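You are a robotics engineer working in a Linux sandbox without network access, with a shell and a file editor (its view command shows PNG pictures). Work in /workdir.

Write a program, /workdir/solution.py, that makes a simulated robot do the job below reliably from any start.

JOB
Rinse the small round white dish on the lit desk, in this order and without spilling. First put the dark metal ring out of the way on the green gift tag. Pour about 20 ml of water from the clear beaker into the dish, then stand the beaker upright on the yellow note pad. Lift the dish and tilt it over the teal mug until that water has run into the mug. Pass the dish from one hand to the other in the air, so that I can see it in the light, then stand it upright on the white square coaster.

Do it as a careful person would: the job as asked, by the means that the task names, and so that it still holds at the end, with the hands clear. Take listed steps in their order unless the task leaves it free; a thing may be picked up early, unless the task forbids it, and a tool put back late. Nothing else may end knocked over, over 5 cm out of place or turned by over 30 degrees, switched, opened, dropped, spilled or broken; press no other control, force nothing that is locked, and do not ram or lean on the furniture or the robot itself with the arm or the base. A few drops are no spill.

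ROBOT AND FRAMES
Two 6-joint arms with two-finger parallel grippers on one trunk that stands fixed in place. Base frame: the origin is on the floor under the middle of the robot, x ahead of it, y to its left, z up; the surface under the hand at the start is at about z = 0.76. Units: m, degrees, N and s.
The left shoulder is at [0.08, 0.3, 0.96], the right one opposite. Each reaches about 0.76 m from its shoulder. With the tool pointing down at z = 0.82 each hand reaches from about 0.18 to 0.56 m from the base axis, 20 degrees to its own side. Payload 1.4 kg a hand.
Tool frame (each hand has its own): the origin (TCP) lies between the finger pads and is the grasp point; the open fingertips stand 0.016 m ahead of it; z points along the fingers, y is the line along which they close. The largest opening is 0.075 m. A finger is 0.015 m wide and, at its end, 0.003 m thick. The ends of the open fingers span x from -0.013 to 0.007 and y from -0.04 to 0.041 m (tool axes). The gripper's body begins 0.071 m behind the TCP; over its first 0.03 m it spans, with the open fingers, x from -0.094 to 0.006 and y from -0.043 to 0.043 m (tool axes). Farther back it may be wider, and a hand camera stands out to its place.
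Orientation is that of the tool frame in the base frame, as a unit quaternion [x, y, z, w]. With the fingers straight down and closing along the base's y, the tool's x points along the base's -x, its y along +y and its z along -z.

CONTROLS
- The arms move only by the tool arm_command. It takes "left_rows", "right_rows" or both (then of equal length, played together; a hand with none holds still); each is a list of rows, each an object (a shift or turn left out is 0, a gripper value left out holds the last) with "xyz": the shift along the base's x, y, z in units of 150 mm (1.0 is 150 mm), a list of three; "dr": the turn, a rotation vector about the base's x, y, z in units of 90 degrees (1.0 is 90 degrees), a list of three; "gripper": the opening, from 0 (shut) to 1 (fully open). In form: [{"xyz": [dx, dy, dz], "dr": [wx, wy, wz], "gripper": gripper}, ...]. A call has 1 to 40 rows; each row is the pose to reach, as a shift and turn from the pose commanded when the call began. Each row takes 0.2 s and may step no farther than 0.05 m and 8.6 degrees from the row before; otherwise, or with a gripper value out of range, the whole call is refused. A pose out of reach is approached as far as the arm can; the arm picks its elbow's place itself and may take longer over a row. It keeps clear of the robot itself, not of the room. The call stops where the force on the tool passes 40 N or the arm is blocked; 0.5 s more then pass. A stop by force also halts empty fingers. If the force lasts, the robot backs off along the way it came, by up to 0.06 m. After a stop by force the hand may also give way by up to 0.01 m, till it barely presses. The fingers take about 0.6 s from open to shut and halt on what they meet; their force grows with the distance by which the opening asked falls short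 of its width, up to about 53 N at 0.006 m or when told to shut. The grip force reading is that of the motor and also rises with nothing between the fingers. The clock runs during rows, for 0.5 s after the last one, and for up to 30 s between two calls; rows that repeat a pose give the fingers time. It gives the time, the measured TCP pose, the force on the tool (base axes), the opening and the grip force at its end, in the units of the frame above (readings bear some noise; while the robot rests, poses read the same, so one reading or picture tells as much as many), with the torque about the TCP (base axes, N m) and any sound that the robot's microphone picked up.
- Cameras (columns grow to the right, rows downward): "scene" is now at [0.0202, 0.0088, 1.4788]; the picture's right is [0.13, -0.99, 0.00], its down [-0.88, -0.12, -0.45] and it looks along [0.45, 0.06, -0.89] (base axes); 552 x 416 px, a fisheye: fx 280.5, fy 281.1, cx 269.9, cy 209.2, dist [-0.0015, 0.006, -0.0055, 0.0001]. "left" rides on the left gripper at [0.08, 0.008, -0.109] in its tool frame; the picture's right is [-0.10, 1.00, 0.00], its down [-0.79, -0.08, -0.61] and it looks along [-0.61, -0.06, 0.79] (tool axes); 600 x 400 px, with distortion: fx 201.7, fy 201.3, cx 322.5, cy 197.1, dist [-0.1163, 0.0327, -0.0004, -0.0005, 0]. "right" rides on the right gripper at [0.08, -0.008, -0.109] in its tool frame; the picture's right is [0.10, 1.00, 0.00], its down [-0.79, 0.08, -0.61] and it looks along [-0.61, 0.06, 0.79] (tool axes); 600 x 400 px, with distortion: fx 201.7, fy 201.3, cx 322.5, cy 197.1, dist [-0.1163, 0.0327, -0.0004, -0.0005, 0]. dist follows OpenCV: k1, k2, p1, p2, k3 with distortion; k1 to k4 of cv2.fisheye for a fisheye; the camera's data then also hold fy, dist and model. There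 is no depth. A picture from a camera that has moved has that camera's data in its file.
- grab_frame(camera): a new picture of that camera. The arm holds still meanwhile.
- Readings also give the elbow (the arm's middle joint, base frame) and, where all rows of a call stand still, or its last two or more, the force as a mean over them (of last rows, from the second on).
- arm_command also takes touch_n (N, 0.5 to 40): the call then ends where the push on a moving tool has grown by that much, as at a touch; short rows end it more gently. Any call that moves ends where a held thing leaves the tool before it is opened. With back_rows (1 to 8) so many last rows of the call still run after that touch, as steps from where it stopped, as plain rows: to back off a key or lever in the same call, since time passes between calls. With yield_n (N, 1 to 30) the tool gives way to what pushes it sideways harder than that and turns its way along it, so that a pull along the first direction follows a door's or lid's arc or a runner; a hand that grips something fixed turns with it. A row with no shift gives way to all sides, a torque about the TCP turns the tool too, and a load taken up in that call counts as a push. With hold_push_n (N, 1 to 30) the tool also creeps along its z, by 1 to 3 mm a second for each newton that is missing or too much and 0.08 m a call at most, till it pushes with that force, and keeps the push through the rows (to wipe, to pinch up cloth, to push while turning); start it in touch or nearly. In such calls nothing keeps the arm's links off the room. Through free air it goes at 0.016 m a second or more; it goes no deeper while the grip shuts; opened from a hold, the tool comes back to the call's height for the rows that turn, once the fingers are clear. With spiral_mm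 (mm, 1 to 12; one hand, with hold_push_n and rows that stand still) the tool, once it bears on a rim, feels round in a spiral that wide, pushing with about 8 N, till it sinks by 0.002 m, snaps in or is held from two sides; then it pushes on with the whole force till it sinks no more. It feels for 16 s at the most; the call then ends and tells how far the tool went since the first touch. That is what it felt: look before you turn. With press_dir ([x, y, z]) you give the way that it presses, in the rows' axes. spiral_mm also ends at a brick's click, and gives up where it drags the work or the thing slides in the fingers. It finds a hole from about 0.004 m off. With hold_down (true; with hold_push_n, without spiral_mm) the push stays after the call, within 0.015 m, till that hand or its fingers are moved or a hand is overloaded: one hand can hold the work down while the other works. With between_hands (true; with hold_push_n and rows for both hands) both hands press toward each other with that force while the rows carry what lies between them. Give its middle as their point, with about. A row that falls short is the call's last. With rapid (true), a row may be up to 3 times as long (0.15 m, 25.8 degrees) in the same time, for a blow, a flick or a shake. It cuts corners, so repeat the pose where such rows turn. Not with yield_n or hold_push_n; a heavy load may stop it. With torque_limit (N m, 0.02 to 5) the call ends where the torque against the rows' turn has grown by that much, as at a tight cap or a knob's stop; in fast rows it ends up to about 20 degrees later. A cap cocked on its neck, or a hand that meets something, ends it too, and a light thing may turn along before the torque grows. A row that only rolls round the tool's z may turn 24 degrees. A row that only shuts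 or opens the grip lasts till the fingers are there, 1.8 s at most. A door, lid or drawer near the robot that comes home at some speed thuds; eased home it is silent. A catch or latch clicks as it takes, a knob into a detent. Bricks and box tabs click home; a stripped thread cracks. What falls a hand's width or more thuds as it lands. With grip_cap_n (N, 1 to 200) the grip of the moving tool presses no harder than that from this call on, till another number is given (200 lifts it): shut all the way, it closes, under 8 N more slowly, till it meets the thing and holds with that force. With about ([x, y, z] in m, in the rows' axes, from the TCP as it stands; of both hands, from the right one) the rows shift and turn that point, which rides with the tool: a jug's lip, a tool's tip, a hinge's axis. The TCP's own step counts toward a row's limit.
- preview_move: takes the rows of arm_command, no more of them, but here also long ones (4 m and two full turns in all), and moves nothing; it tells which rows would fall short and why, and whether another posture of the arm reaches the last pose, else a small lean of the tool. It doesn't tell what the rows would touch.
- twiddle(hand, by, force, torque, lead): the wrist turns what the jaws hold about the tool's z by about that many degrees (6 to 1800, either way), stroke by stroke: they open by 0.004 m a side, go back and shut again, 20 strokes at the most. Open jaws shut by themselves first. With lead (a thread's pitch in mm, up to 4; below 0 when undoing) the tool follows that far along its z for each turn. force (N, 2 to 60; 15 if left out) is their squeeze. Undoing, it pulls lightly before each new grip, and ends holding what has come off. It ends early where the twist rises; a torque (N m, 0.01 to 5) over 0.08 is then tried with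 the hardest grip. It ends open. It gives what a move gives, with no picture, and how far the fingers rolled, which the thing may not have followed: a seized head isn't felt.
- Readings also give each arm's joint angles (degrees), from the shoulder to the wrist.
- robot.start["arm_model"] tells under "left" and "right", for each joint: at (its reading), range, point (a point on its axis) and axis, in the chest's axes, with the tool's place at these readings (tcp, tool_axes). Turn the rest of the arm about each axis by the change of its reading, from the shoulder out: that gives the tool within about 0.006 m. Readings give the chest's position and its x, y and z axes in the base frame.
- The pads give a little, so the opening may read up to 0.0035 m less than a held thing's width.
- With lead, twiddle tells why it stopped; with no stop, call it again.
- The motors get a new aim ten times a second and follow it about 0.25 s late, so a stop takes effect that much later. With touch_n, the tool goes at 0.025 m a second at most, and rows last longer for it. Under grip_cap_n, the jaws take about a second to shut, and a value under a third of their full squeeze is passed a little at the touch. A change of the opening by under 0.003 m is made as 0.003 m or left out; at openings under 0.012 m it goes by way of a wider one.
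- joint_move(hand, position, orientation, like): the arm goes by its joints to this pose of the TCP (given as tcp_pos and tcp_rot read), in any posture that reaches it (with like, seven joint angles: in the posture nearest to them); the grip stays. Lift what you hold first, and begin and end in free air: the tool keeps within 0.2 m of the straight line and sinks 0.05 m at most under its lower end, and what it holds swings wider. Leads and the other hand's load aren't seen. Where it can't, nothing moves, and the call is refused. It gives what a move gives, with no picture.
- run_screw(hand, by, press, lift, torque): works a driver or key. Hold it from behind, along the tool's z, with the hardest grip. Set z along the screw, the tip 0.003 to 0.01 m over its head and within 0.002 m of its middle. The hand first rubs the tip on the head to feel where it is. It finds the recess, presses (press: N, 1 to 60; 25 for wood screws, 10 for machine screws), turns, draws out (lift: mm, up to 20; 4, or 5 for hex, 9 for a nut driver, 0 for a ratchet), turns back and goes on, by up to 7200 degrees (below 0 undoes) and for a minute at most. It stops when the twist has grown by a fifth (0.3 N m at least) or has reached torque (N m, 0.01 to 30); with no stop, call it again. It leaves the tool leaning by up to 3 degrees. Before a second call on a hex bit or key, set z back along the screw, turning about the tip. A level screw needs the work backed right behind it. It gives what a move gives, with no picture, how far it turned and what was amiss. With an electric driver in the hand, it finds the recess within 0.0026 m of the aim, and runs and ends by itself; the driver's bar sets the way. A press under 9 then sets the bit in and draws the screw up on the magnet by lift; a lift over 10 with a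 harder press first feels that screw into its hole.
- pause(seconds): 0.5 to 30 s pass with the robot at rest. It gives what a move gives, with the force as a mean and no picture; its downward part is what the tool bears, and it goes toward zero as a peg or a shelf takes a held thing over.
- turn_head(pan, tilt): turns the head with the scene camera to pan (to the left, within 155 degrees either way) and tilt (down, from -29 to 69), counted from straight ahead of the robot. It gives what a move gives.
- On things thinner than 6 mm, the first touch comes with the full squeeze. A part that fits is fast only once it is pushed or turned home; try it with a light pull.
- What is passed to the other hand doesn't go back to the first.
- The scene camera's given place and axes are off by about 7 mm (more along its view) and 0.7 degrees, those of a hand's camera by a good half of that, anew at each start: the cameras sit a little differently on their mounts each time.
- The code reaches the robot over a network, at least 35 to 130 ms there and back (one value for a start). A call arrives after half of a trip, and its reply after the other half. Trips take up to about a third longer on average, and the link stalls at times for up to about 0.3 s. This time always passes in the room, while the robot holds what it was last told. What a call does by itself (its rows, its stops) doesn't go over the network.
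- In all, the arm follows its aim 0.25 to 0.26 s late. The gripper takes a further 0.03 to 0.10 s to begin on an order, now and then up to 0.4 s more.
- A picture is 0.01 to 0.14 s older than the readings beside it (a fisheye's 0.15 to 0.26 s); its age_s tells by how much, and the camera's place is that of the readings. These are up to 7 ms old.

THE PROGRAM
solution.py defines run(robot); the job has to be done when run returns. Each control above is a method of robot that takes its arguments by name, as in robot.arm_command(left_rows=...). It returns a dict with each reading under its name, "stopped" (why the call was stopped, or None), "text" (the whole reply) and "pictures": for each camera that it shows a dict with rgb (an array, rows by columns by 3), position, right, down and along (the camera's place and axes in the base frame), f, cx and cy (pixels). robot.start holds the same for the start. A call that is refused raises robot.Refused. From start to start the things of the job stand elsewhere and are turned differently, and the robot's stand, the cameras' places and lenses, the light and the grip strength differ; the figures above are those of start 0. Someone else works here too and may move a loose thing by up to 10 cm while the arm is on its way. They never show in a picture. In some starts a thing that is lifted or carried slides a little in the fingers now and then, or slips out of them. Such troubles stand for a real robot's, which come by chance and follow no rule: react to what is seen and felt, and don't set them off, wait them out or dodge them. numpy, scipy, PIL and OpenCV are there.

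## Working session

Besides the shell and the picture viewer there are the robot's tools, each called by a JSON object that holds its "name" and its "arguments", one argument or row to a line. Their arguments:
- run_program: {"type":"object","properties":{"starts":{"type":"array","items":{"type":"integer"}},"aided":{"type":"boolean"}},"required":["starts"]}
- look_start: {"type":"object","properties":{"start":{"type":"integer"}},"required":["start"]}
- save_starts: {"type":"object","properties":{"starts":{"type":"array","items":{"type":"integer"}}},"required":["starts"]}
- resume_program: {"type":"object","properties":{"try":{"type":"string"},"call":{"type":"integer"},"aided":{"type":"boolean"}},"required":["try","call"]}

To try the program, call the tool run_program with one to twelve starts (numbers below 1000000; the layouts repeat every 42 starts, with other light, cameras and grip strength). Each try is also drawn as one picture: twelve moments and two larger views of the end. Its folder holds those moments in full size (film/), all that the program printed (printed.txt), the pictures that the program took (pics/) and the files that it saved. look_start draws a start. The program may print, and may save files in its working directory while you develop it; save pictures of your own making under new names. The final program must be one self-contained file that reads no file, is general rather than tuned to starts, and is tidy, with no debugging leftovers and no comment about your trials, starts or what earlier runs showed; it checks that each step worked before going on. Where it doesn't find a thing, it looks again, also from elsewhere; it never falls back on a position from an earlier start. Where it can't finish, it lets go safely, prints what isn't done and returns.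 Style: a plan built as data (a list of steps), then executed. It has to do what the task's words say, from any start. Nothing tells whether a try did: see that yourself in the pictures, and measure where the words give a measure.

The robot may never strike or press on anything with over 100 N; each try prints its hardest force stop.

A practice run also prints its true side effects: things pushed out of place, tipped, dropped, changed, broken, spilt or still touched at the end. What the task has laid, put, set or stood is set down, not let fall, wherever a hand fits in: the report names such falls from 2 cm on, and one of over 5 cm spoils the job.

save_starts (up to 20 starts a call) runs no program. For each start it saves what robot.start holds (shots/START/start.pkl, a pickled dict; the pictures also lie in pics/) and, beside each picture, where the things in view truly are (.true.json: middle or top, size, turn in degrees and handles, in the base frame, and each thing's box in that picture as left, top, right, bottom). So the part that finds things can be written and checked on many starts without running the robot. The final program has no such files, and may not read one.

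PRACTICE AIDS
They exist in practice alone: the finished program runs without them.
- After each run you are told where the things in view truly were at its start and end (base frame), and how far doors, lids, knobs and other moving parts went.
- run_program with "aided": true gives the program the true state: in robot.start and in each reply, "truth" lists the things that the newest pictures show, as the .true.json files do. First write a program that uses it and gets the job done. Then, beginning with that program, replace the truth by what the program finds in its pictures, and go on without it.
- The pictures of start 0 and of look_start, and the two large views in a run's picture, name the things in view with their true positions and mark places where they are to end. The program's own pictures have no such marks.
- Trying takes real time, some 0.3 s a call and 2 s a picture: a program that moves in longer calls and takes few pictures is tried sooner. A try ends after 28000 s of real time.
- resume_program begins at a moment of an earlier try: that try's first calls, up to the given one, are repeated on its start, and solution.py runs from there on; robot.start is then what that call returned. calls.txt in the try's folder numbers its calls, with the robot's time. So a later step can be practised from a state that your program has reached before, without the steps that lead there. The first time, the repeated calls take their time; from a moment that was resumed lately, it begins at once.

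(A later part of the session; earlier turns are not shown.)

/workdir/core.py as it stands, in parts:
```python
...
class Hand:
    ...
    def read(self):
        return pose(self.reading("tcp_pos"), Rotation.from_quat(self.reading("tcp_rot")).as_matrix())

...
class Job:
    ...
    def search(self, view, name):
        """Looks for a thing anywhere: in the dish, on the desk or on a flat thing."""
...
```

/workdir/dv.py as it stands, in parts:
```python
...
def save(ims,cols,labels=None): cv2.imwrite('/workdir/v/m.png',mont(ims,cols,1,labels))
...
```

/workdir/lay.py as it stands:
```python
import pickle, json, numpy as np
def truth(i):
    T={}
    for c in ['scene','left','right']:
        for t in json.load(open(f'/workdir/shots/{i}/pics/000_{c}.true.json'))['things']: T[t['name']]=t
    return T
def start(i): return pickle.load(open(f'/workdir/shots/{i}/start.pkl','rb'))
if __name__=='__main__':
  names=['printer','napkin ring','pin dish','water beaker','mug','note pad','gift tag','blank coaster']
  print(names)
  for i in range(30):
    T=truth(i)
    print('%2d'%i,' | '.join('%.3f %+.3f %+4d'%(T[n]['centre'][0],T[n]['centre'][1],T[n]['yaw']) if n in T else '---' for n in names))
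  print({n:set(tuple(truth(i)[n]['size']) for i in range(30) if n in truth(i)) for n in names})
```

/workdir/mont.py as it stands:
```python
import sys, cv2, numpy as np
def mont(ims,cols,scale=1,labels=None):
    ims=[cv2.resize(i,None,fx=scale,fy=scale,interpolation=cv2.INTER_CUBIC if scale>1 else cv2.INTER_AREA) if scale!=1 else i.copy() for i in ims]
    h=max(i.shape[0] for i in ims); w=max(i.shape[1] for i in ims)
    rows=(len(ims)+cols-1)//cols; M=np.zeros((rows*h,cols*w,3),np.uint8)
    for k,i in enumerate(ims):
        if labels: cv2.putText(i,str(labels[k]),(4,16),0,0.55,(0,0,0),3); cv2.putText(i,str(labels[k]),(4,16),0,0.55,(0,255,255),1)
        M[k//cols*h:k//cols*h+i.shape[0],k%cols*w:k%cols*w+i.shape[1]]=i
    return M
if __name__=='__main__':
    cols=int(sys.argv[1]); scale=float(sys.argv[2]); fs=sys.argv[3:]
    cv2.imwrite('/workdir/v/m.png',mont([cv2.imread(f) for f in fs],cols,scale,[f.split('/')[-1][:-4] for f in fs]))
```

View /workdir/v/m.png

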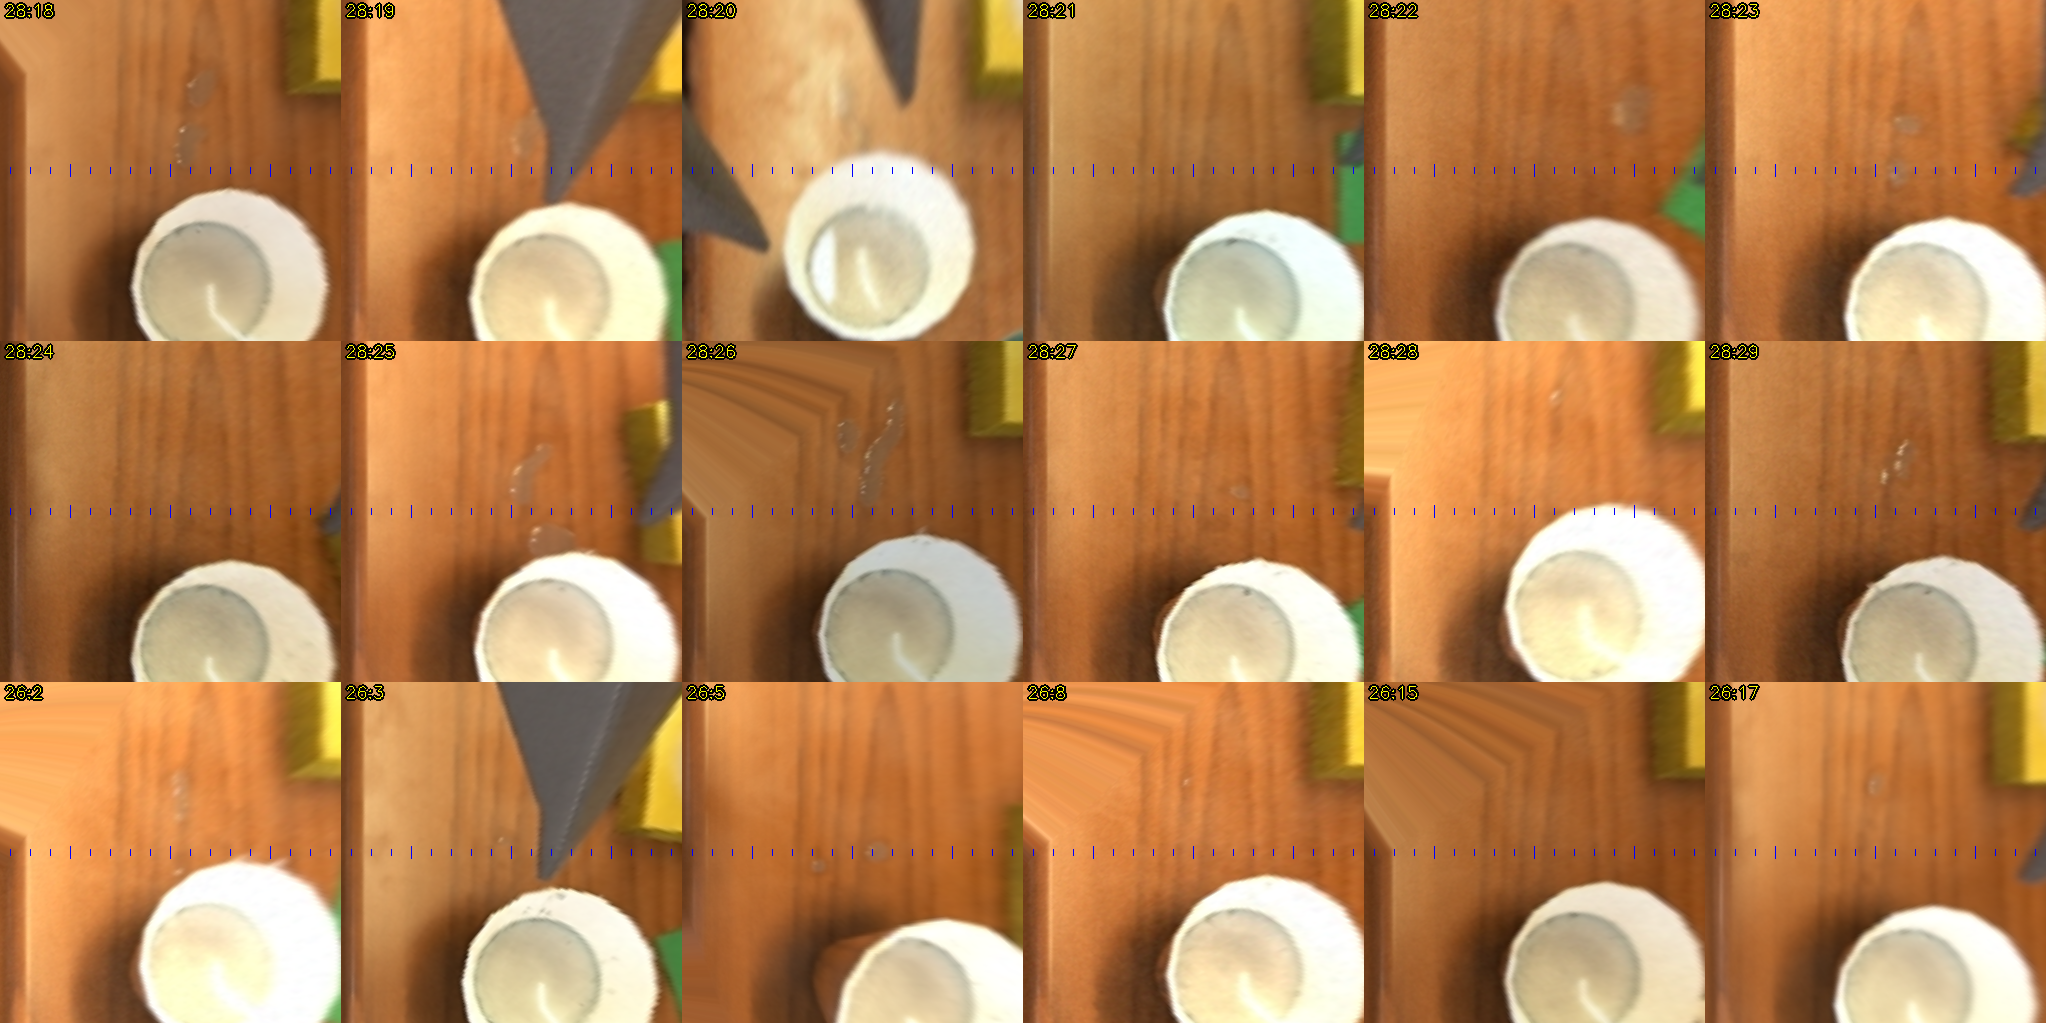

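```bash
cd /workdir && python - <<'E'
from dv import *
import re
log=open('runs/028_start23/log.txt').read().split('\n')
for l in log[186:260]:
    if re.search('spot|> k.*beaker|held|^grip',l): print(l[:150])
for l in log[345:358]: print(l[:150])
fs=sorted(glob.glob('runs/028_start23/k*_left_beaker.jpg'))[:5]+sorted(glob.glob('runs/028_start23/k*_left_held.jpg'))[3:4]
save([cv2.imread(f)[100:700,300:900] for f in fs],3,[f[5:] for f in fs])
E
grep -h "spot .* beaker" runs/02[68]_*/log.txt | awk '{print $5}' | sort | tr '\n' ' '
```

```text
grip left 0.075 -> 0.075 0.0 [0.3411 0.1698 0.8283] [-1.5, 0.9, 2.2]
  > k029_left_beaker
spot left beaker score 0.61 off [ 0.1  0.1 -0.6] sd [0.4 0.5 0.2]
  > k030_left_beaker
spot left beaker score 0.71 off [ 1.3 -1.5 -1.4] sd [0.3 0.3 0.2]
grip left 0 -> 0.0676 50.0 [0.3739 0.1254 0.8231] [-1.2, 1.7, 2.3]
  > k031_left_held
held left beaker score 0.74 moved [-1.   0.2  3.9] [-0.1 -0.3  0.3] gap 0.0676
  > k032_left_held
held left beaker score 0.72 moved [0. 0. 0.] [0. 0. 0.] gap 0.0676
  > k034_left_held
held left beaker score 0.68 moved [0. 0. 0.] [0. 0. 0.] gap 0.0676
spot left dish score 1.00 off [0.4 1.7 1.4] sd [0.3 0.9 0.7]
spot left dish score 1.00 off [-0.4  1.4  1. ] sd [0.3 0.9 0.7]
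look left turn [-0.22 -0.06  0.06] sd [0.12 0.18 0.21] doubt 0.6 True
  > k059_left_beaker
spot left beaker score 0.73 off [-2.9 -0.5 -1.1] sd [0.4 0.2 0.1]
path left free 0.034
drive left 188.9 to [0.29 0.37 0.97] off [-0.3  0.2 -1. ] [ 0.  -0.2  0. ] bias [-0.08  0.19 -0.3   0.08 -0.02 -0.09] gap 0.075
survey mug score 0.72  [ 0.4217 -0.1691  0.76  ] [0. 0.]
survey dish score 1.00  [0.4227 0.0254 0.76  ] [ 1. -1.]
survey beaker score 0.93  [0.541  0.1138 0.772 ] [ 4. -0.]
survey ring score 0.77 hidden [0.6582 0.0868 0.761 ] [  2. -20.]
MOVED ring
survey pad score 0.96  [0.5358 0.1148 0.76  ] [-2.  2.]
survey coaster score 1.00  [ 0.6709 -0.0459  0.76  ] [0. 0.]
  > k060_scene
0.44 0.45 0.47 0.51 0.51 0.52 0.52 0.56 0.59 0.59 0.61 0.62 0.62 0.64 0.65 0.65 0.66 0.67 0.69 0.69 0.70 0.71 0.73 0.73 0.73 0.73 0.74 0.75 0.77 0.78 0.78 0.79 0.79 0.79 0.80 0.80 0.80 0.80 0.81 0.81 0.81 0.81 0.82 0.82 0.82 0.83 0.85 0.86 0.86 0.87 0.87 0.88 0.89 0.89 0.90 0.90 0.92 0.92 0.93 0.93 0.93 0.94 0.96 
```

View /workdir/v/m.png

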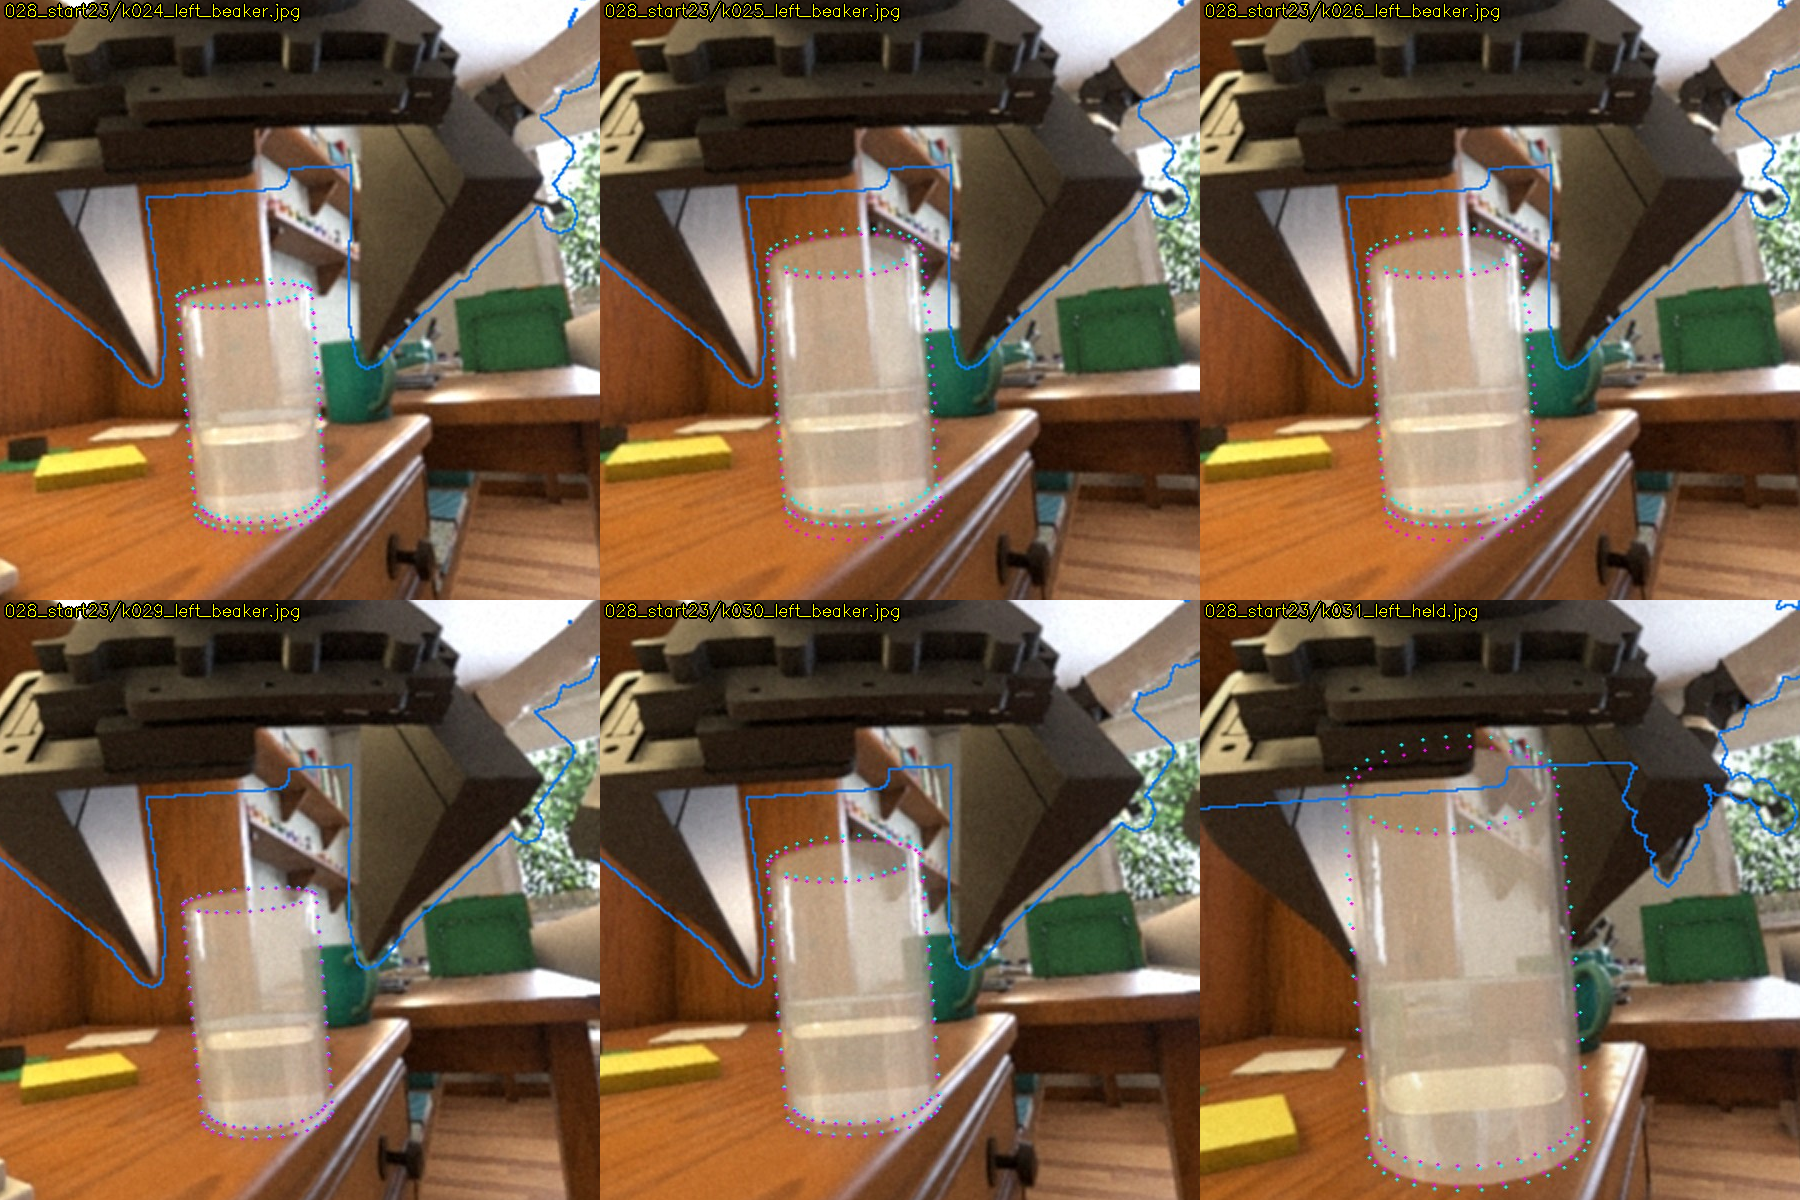

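```bash
cd /workdir && ls && wc -l src/*.py && cat final.sh build.sh stub.py
```

```text
__pycache__
build.sh
cal.pkl
cam.py
core.py
dev.py
devlog.py
devrun.py
dv.py
e1.py
e2.py
e3.py
ed.py
fallback_021.py
final.py
final.sh
fingerba.py
kin.py
lay.py
manh.py
mont.py
offl.py
ov.py
pexp.py
pics
runs
shots
solution.py
src
st1_3.pkl
st1_5.pkl
st8_6.pkl
start0
stub.py
t1.py
t10.py
t11.py
t12.py
t13.py
t14.py
t15.py
t16.py
t17.py
t18.py
t19.py
t2.py
t20.py
t21.py
t22.py
t23.py
t24.py
t25.py
t26.py
t27.py
t28.py
t29.py
t3.py
t30.py
t31.py
t32.py
t4.py
t5.py
t6.py
t7.py
t8.py
t9.py
v
vs.pkl
   98 src/p1_geometry.py
  231 src/p2_view.py
  120 src/p3_things.py
  240 src/p4_arm.py
  226 src/p5_find.py
  355 src/p6_hand.py
  123 src/p7_job.py
  274 src/p8_plan.py
  321 src/p9_steps.py
   47 src/pa_run.py
 2035 total
#!/bin/bash
cd /workdir; ./build.sh; grep -v '# DEV$' core.py | cat -s > v/final_raw.py
python - <<'P'
import re
s=open('/workdir/core.py').read()
s=''.join(l for l in s.splitlines(True) if not l.rstrip().endswith('# DEV'))
s=re.sub(r'\n\n\n+(    def )',r'\n\n\1',s); s=re.sub(r'\n{4,}','\n\n\n',s)
open('/workdir/final.py','w').write(s)
P
python -c "import final" && wc -l final.py
#!/bin/bash
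cd /workdir; (echo "from devlog import note, keep, show_off  # DEV"; cat src/p*.py) > core.py
import sys; sys.path.insert(0,'/workdir')
from devrun import *
def run(robot): play(robot)
```

```bash
cd /workdir && cat src/p6*.py
```

```text
# ----------------------------------------------------------------------------
# Where the hands truly are: a Kalman filter over the arms' errors and the things' places
# ----------------------------------------------------------------------------

ARM_ERRORS = (  # usual value and spread
    ((0,) * 6, (0.5, 0.5, 0.5, 1.6, 1.3, 3.2)),  # zero of each joint
    ((0, 0.06, 0.1, 0.3, 0, 0), (0.01, 0.05, 0.1, 0.3, 0.6, 0.6)),  # give of each joint per N m
    ((0,) * 6, (0.6,) * 6),  # gain of each joint
    ((-0.2, -1.2), (0.3, 0.4)),  # lean of the shoulder
    ((0, 0, -0.003), (0.009, 0.008, 0.003)),  # shift of the shoulder
    ((0,) * 6, (0.001,) * 3 + (0.4,) * 3),  # pose of the tool on the wrist
    ((0,) * 6, (0.0014, 0.0014, 0.0011, 0.2, 0.2, 0.22)),  # what holds near one posture only
)
USUAL, SPREAD = (np.concatenate(part) for part in zip(*ARM_ERRORS))
THINGS = ("mug", "dish", "beaker", "ring", "pad", "tag", "coaster")


def error_terms(hand, q, nearness):
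    """For rows of joint angles: how each of ARM_ERRORS shifts and turns the tool (rows, 6, errors)."""
    T, points, axes = arm_frames(hand, q)
    R, tcp, ones = T[:, :3, :3], T[:, None, :3, 3], np.ones((len(T), 1, 1))

    def swings(lines, through):
        return np.concatenate([np.radians(np.cross(lines, tcp - through)), lines], -1).transpose(0, 2, 1)

    masses = ((0.75, points[:, 2], 1), (0.6, points[:, 3], 2), (0.5, points[:, 4], 3), (0.76, tcp[:, 0] + R @ vec(-0.034, 0, -0.1), 5))
    torque = sum((np.cross(at[:, None] - points, -9.81 * mass * UP) * axes).sum(-1) * (np.arange(6) <= last) for mass, at, last in masses)
    J = swings(axes, points)
    on_wrist = np.block([[R, 0 * R], [0 * R, R]])
    return np.concatenate([J, J * torque[:, None], J * np.radians(q - vec(40, 30, 100, 20, 90, 0))[:, None],
                           swings(ones * np.eye(3)[:2], points[:, :1]), ones * np.eye(6)[:, :3], on_wrist,
                           np.reshape(nearness, (-1, 1, 1)) * ones * np.eye(6)], -1)


def displaced(poses, errors):
    return pose(poses[:, :3, 3] + errors[:, :3], turn(errors[:, 3:]) @ poses[:, :3, :3])


class Belief:
    def __init__(self):
        n = len(USUAL)
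        self.part = {hand: slice(i * n, (i + 1) * n) for i, hand in enumerate(HANDS)}
        self.part.update({name: slice(2 * n + 2 * i, 2 * n + 2 * i + 2) for i, name in enumerate(THINGS)})
        self.mean = np.r_[USUAL, USUAL, np.zeros(2 * len(THINGS))]
        self.covariance = np.diag(np.r_[SPREAD, SPREAD, np.ones(2 * len(THINGS))] ** 2)
        self.last_seen = {hand: np.zeros(6) for hand in HANDS}

    def nearness(self, hand, q):
        return np.exp(-np.sum(((q - self.last_seen[hand]) / 45) ** 2, axis=-1))

    def terms(self, hand, read):
        """The error of the tool at these read poses, as a linear map of the mean."""
        q = np.clip(joints_for(hand, read)[0], JOINT_LOW, JOINT_HIGH)
        terms = np.zeros((len(q), 6, len(self.mean)))
        terms[:, :, self.part[hand]] = error_terms(hand, q, self.nearness(hand, q))
        return terms

    def as_true(self, hand, read):
        return displaced(read, self.terms(hand, read) @ self.mean)

    def as_read(self, hand, true):
        read = true
        for _ in range(2):
            read = displaced(true, -self.terms(hand, read) @ self.mean)
        return read

    def fade(self, indices, keep, spread):
        self.mean[indices] *= keep
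        self.covariance[indices] *= keep
        self.covariance[:, indices] *= keep
        self.covariance[indices, indices] += np.diag((1 - keep ** 2) * spread ** 2)

    def arrive(self, hand, read):
        """Before a look: forgets what held only near the posture of the last one."""
        q, end = joints_for(hand, read)[0][0], self.part[hand].stop
        self.fade(slice(end - 6, end), 0.9 * self.nearness(hand, q), SPREAD[-6:])
        self.last_seen[hand] = q

    def put(self, name, place, spread):
        self.fade(self.part[name], 0.0, np.full(2, spread))
        self.mean[self.part[name]] = place[:2]

    def learn(self, rows, surprise, noise, gate=np.inf):
        """Takes in a measurement, unless it is more than `gate` spreads off what was expected."""
        doubt = rows @ self.covariance @ rows.T + noise
        if surprise @ np.linalg.solve(doubt, surprise) > gate ** 2:
            return False
        gain = self.covariance @ rows.T @ np.linalg.inv(doubt)
        self.mean += gain @ surprise
        self.covariance -= gain @ doubt @ gain.T
        return True


# ----------------------------------------------------------------------------
# Moving a hand and looking with it
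# ----------------------------------------------------------------------------

FRICTION_LAG = vec(0.13, 0.58, 0.34, 0.24, 0.24, 0.24)  # degrees by which each joint trails its command
JOINT_GIVE = vec(0.72, 0.72, 0.72, 2.9, 2.9, 2.9)  # degrees per N m
MASS = {"ring": 0.02, "beaker": 0.29, "dish": 0.07}
HELD_GAP = {"ring": (0.028, 0.039), "beaker": (0.062, 0.073), "dish": (0.0005, 0.011)}
BRISK, CAREFUL, SLOW = (0.036, 7.0), (0.018, 4.5), (0.007, 2.5)  # m and degrees a row


class Setback(Exception):
    """Something is not as the step expects it."""


def paced(hand, stops, pace):
    """Poses along straight legs between the stops, one a row, with a gentle start and end."""
    path = np.concatenate([stops[:1]] + [leg_poses(hand.name, a, b, True) for a, b in zip(stops, stops[1:])])
    joint_steps = np.abs(np.diff(hand.joints(path)[0], axis=0)).max(1)
    steps = [max(np.linalg.norm(shift) / pace[0], np.linalg.norm(rotation) / pace[1], joints / (1.2 * pace[1]), 1e-6)
             for (shift, rotation), joints in zip(map(difference, path[:-1], path[1:]), joint_steps)]
    marks = np.r_[0, np.cumsum(steps)]
    count = int(np.ceil(marks[-1])) + 3
    speeds = np.minimum(np.minimum(np.arange(count) + 1, count - np.arange(count)) / 4, 1)
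    places = np.interp(np.cumsum(speeds) / speeds.sum() * marks[-1], marks, np.arange(len(path)))
    legs = np.minimum(places.astype(int), len(path) - 2)
    return np.array([between(path[i], path[i + 1], place - i) for i, place in zip(legs, places)])


class Hand:
    def __init__(self, job, name):
        self.job, self.name = job, name
        self.command, self.unsure_moves, self.bias = self.read, 0, np.zeros(6)
        self.way, self.lead, self.borne = np.zeros(6), np.zeros(6), 0.0
        self.load, self.near = None, None
        self.given_mount = inverse(self.read) @ View(job.robot.start["pictures"][name]).pose
        self.mount = self.given_mount

    def reading(self, what):
        return self.job.readings[f"{self.name}_{what}"]

    @property
    def read(self):
        return pose(self.reading("tcp_pos"), Rotation.from_quat(self.reading("tcp_rot")).as_matrix())

    @property
    def pose(self):
        return self.job.belief.as_true(self.name, self.read[None])[0]

    @property
    def gap(self):
        return float(self.reading("finger_gap"))

    @property
    def held(self):
        """The pose of what the hand holds."""
        return self.pose @ self.load[1]

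    def joints(self, poses):
        return joints_for(self.name, self.job.belief.as_read(self.name, np.reshape(poses, (-1, 4, 4))))

    def balls(self, loaded=True):
        in_tool = hand_balls(self.name, self.gap)
        if self.load and loaded:
            in_tool = np.vstack([in_tool, load_balls(*self.load)])
        middles, radii = arm_balls(self.name, joints_for(self.name, self.pose)[0], in_tool)
        return middles[0], radii

    def send(self, commands, gap=None, **options):
        """Plays commanded poses as rows, cutting steps that are too long."""
        poses, last = [], self.command
        for T in commands:
            shift, rotation = difference(last, T)
            parts = int(max(np.linalg.norm(shift) / 0.048, np.linalg.norm(rotation) / 8.3)) + 1
            poses += [between(last, T, (k + 1) / parts) for k in range(parts)]
            last = T
        grip = {} if gap is None else {"gripper": float(np.clip(gap / WIDEST, 0, 1))}
        for begin in range(0, len(poses), 40):
            batch = poses[begin:begin + 40]
            rows = [{"xyz": (shift / 0.15).tolist(), "dr": (rotation / 90).tolist(), **grip}
                    for shift, rotation in (difference(self.command, T) for T in batch)]
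            reply = self.job.call("arm_command", **{f"{self.name}_rows": rows}, **options)
            self.command, stopped, cut_short = batch[-1], reply["stopped"], "out of reach" in reply["text"]
            if cut_short:
                self.unsure_moves = 2
            if stopped or np.linalg.norm(difference(self.command, self.read)[0]) > (0.025 if cut_short else 0.04):
                note("SHORT", *show_off(self.read, self.command), "q", joints_for(self.name, [self.command, self.read])[0].round(), self.job.readings["text"][:300])  # DEV
                self.command, self.unsure_moves = self.read, 2
                raise Setback(f"the {self.name} arm was stopped: {stopped or 'it fell short'}")

    def droop(self, q):
        """Degrees by which the joints would give under each kg of the load, for rows of joint angles."""
        if not self.load:
            return np.zeros_like(q)
        T, points, axes = arm_frames(self.name, q)
        middle = T[:, :3] @ self.load[1] @ vec(0, 0, 0.4 * ROUND[self.load[0]][2], 1)
        return JOINT_GIVE * (np.cross(middle[:, None] - points, -9.81 * UP) * axes).sum(-1)

    def drive(self, poses, learn=0.6, bearing=True, **options):
        """Goes through true poses, leading each joint by as much as friction and load hold it back."""
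        wanted = np.clip(self.joints(poses)[0], JOINT_LOW + 1, JOINT_HIGH - 1)
        wanted = np.vstack([wanted, wanted[-1]])
        mass = MASS[self.load[0]] if self.load and bearing else 0.0
        start = at = joints_for(self.name, self.read)[0][0]
        commands = []
        for q, droop in zip(wanted, self.droop(wanted)):
            moves = np.abs(q - at) > 0.1
            self.way, at = np.where(moves, np.sign(q - at), self.way), np.where(moves, q, at)
            self.lead += 0.6 * (self.way * FRICTION_LAG - self.lead)
            self.borne += 0.5 * (mass - self.borne)
            commands.append(q + self.bias + self.lead - self.borne * droop)
        self.send(arm_frames(self.name, np.clip(commands, JOINT_LOW + 0.2, JOINT_HIGH - 0.2))[0], **options)
        if self.unsure_moves and learn:  # a stop leaves the commanded pose unknown; where the arm ends up tells it
            missed = np.concatenate(difference(arm_frames(self.name, wanted[-1])[0][0], self.read))
            self.command, self.unsure_moves, learn = displaced(self.command[None], missed[None])[0], self.unsure_moves - 1, 0
            note("RESYNC", missed)  # DEV
        short = wanted[-1] - joints_for(self.name, self.read)[0][0]
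        self.bias = np.clip(self.bias + learn * short * (at != start), -1.5, 1.5)
        note("drive", self.name, self.job.readings["clock"], "to", poses[-1][:3, 3], "off", *show_off(self.pose, poses[-1]), "bias", self.bias.round(2), "gap", self.gap)  # DEV

    def follow(self, path, pace, **options):
        self.drive(paced(self, [self.pose, *path], pace), **options)

    def line(self, goal, pace=CAREFUL, **options):
        self.follow([goal], pace, **options)

    def settle(self, goal, within=0.0016, tries=2, learn=0.6):
        for _ in range(tries):
            shift, rotation = difference(self.pose, goal)
            if np.linalg.norm(shift) < within and np.linalg.norm(rotation) < 0.8:
                return
            self.line(goal, SLOW, learn=learn)

    def go(self, goal, pace=BRISK, gap=None, level=False, **near):
        """Finds a free way to the goal and takes it."""
        width = self.gap if gap is None else max(gap, self.gap)
        path, free = find_path(self.job.room_now(), self.name, self.pose, goal, width, self.load, level, **near)
        note("path", self.name, "free %.3f" % free)  # DEV
        if path is None:
            raise Setback(f"the {self.name} hand has no free way")
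        self.follow(path, pace, gap=gap)

    def grip(self, gap, rows=2, **options):
        self.send([self.command] * rows, gap, **options)
        note("grip", self.name, gap, "->", self.gap, self.reading("finger_force"), self.pose[:3, 3], self.reading("force"))  # DEV

    def close_on(self, name, thing, grip):
        """Shuts the fingers on a thing at this pose. They draw it to the middle between them."""
        self.grip(0)
        if not self.grips(name):
            raise Setback(f"the {self.name} fingers missed the {name}")
        in_tool = inverse(self.pose) @ thing
        self.load = name, shifted(in_tool, -carry(in_tool, grip[:3, 3])[1] * EY)

    def snapshot(self):
        """A picture, with the tool's read pose when it was taken. A stretched arm is given time to come to rest."""
        if joints_for(self.name, self.read)[0][0, 2] < 42:
            self.job.call("pause", seconds=1)
        view = self.job.picture(self.name)
        return view, view.pose @ inverse(self.given_mount)

    def calibrate(self, views):
        """Finds how the camera sits on the hand, from the open fingers in its pictures."""
        views = [view.copy() for view in views]
        for view in views:
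            view.pose = self.given_mount
        outlines = finger_outlines(self.name, self.gap)
        shifts = grid(*[span(0.0135, 0.0015)] * 3)
        scores = sum(search_outline(view, outlines, np.eye(4), shifts) for view in views)
        fingers, fit, _ = fit_outline(views, lambda eye: outlines, pose(shifts[scores.argmax()]), [0.004] * 3 + [0.3] * 3)
        self.mount = inverse(fingers) @ self.given_mount
        note("mount", self.name, (fingers[:3, 3] * 1000).round(1), rotvec_of(fingers[:3, :3]).round(2), "fit %.2f" % fit)  # DEV
        return fit

    def aimed(self, view, read):
        view.pose = self.job.belief.as_true(self.name, read[None])[0] @ self.mount
        return view

    def look(self, snapshot=None):
        """Takes a picture and learns from the furniture's edges how the hand is truly turned."""
        belief = self.job.belief
        view, self.seen_from = snapshot or self.snapshot()
        belief.arrive(self.name, self.seen_from)
        tool = self.aimed(view, self.seen_from).pose @ inverse(self.mount)
        view.hide_balls(*self.job.other(self).balls(loaded=False))
        if self.load:
            self.check_load(view.copy())
        hide_hand(view, tool, self.name, self.gap)
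        bare = unhidden(view, self.job.room_now(), None)
        for name, T in self.job.room.things.items():
            if name in FLAT:
                bare.hide(carry(T, 1.2 * solid_points(name)))
        if self.load:
            bare.hide(carry(tool @ self.load[1], solid_points(self.load[0])), 6)
        rows = belief.terms(self.name, self.seen_from)[0, 3:]
        doubt = max(np.sqrt(np.diag(rows @ belief.covariance @ rows.T).max()), 0.6)
        R, covariance = bare.room_turn(1.5 * doubt)
        took = belief.learn(rows, rotvec_of(R), 3 * covariance + 0.08 ** 2 * np.eye(3), gate=5)
        note("look", self.name, "turn", rotvec_of(R).round(2), "sd", np.sqrt(np.diag(covariance)).round(2), "doubt %.1f" % doubt, took)  # DEV
        self.view = self.aimed(view, self.seen_from)

    def check_load(self, view):
        """Makes sure that the thing is still held, and learns how it lies between the fingers."""
        name, in_tool = self.load
        view.pose = self.mount
        hide_hand(view, pose(), self.name, self.gap, fingers=name != "beaker")
        found, score = find_in_hand(view, name, in_tool)
        keep(self.name + "_held", view, [(name, in_tool, (255, 255, 0)), (name, found)], self)  # DEV
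        note("held", self.name, name, "score %.2f" % score, "moved", *show_off(found, in_tool), "gap", self.gap)  # DEV
        if not self.grips(name):
            raise Setback(f"the {name} has left the {self.name} hand")
        self.load = name, found

    def grips(self, name):
        low, high = HELD_GAP[name]
        return low <= self.gap <= high

    def view_of(self, name, place):
        """The last picture, with all covered that may hide a thing at this place."""
        view = unhidden(self.view, self.job.room_now(), name, place)
        if self.load:
            view.hide(carry(view.pose @ inverse(self.mount) @ self.load[1], solid_points(self.load[0])))
        return view

    def find(self, name, expected, reach, rise=0.004):
        """Looks for a thing in the last picture, first close to the expected pose. Gives its pose, a score and the covariance."""
        view, best = self.view_of(name, expected[:3, 3]), None
        doubt = (0.008, 0.008, 0.008, 0, 0, 3 * (name in FLAT))
        for half in sorted({min(reach, 0.006), reach}):
            shifts = grid(span(half, 0.0015), span(half, 0.0015), span(rise, 0.004))
            finding = find_thing(view, name, expected, shifts, (-4, 0, 4) if name in FLAT else (0,), doubt)
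            if best is None or finding[1] > best[1] + 0.08:
                best = finding
        found, score, covariance = best
        keep(self.name + "_" + name, view, [(name, expected, (255, 255, 0)), (name, found)], self)  # DEV
        note("spot", self.name, name, "score %.2f" % score, "off", ((found[:3, 3] - expected[:3, 3]) * 1000).round(1), "sd", None if covariance is None else (np.sqrt(np.diag(covariance)[:3]) * 1000).round(1))  # DEV
        return found, score, covariance

    def spot(self, name, reach=0.021, may_have_moved=True):
        """Finds a thing near its known place in the last picture, and learns from where it shows."""
        belief, room, view = self.job.belief, self.job.room_now(), self.view
        expected = room.things[name]
        found, score, covariance = self.find(name, expected, reach)
        if score < SEEN_WELL:
            return False
        terms = belief.terms(self.name, self.seen_from)[0]
        lever = found[:3, 3] - (view.pose @ inverse(self.mount))[:3, 3]
        rows = -terms[:3] - np.radians(np.cross(terms[3:].T, lever)).T
        rows[:2, belief.part[name]] += np.eye(2)
        sight = found[:3, 3] - view.eye
        noise = 3 * covariance[:3, :3] + 0.012 ** 2 * np.outer(sight, sight) + 0.0004 ** 2 * np.eye(3)
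        if not belief.learn(rows, found[:3, 3] - expected[:3, 3], noise, gate=4):
            if score < SEEN_SURELY or not may_have_moved:
                return False
            note("moved", name)  # DEV
            belief.put(name, expected[:3, 3], 0.03)
            belief.learn(rows, found[:3, 3] - expected[:3, 3], noise)
        room.things[name][:3, :3] = found[:3, :3]
        self.aimed(self.view, self.seen_from)
        return True
```

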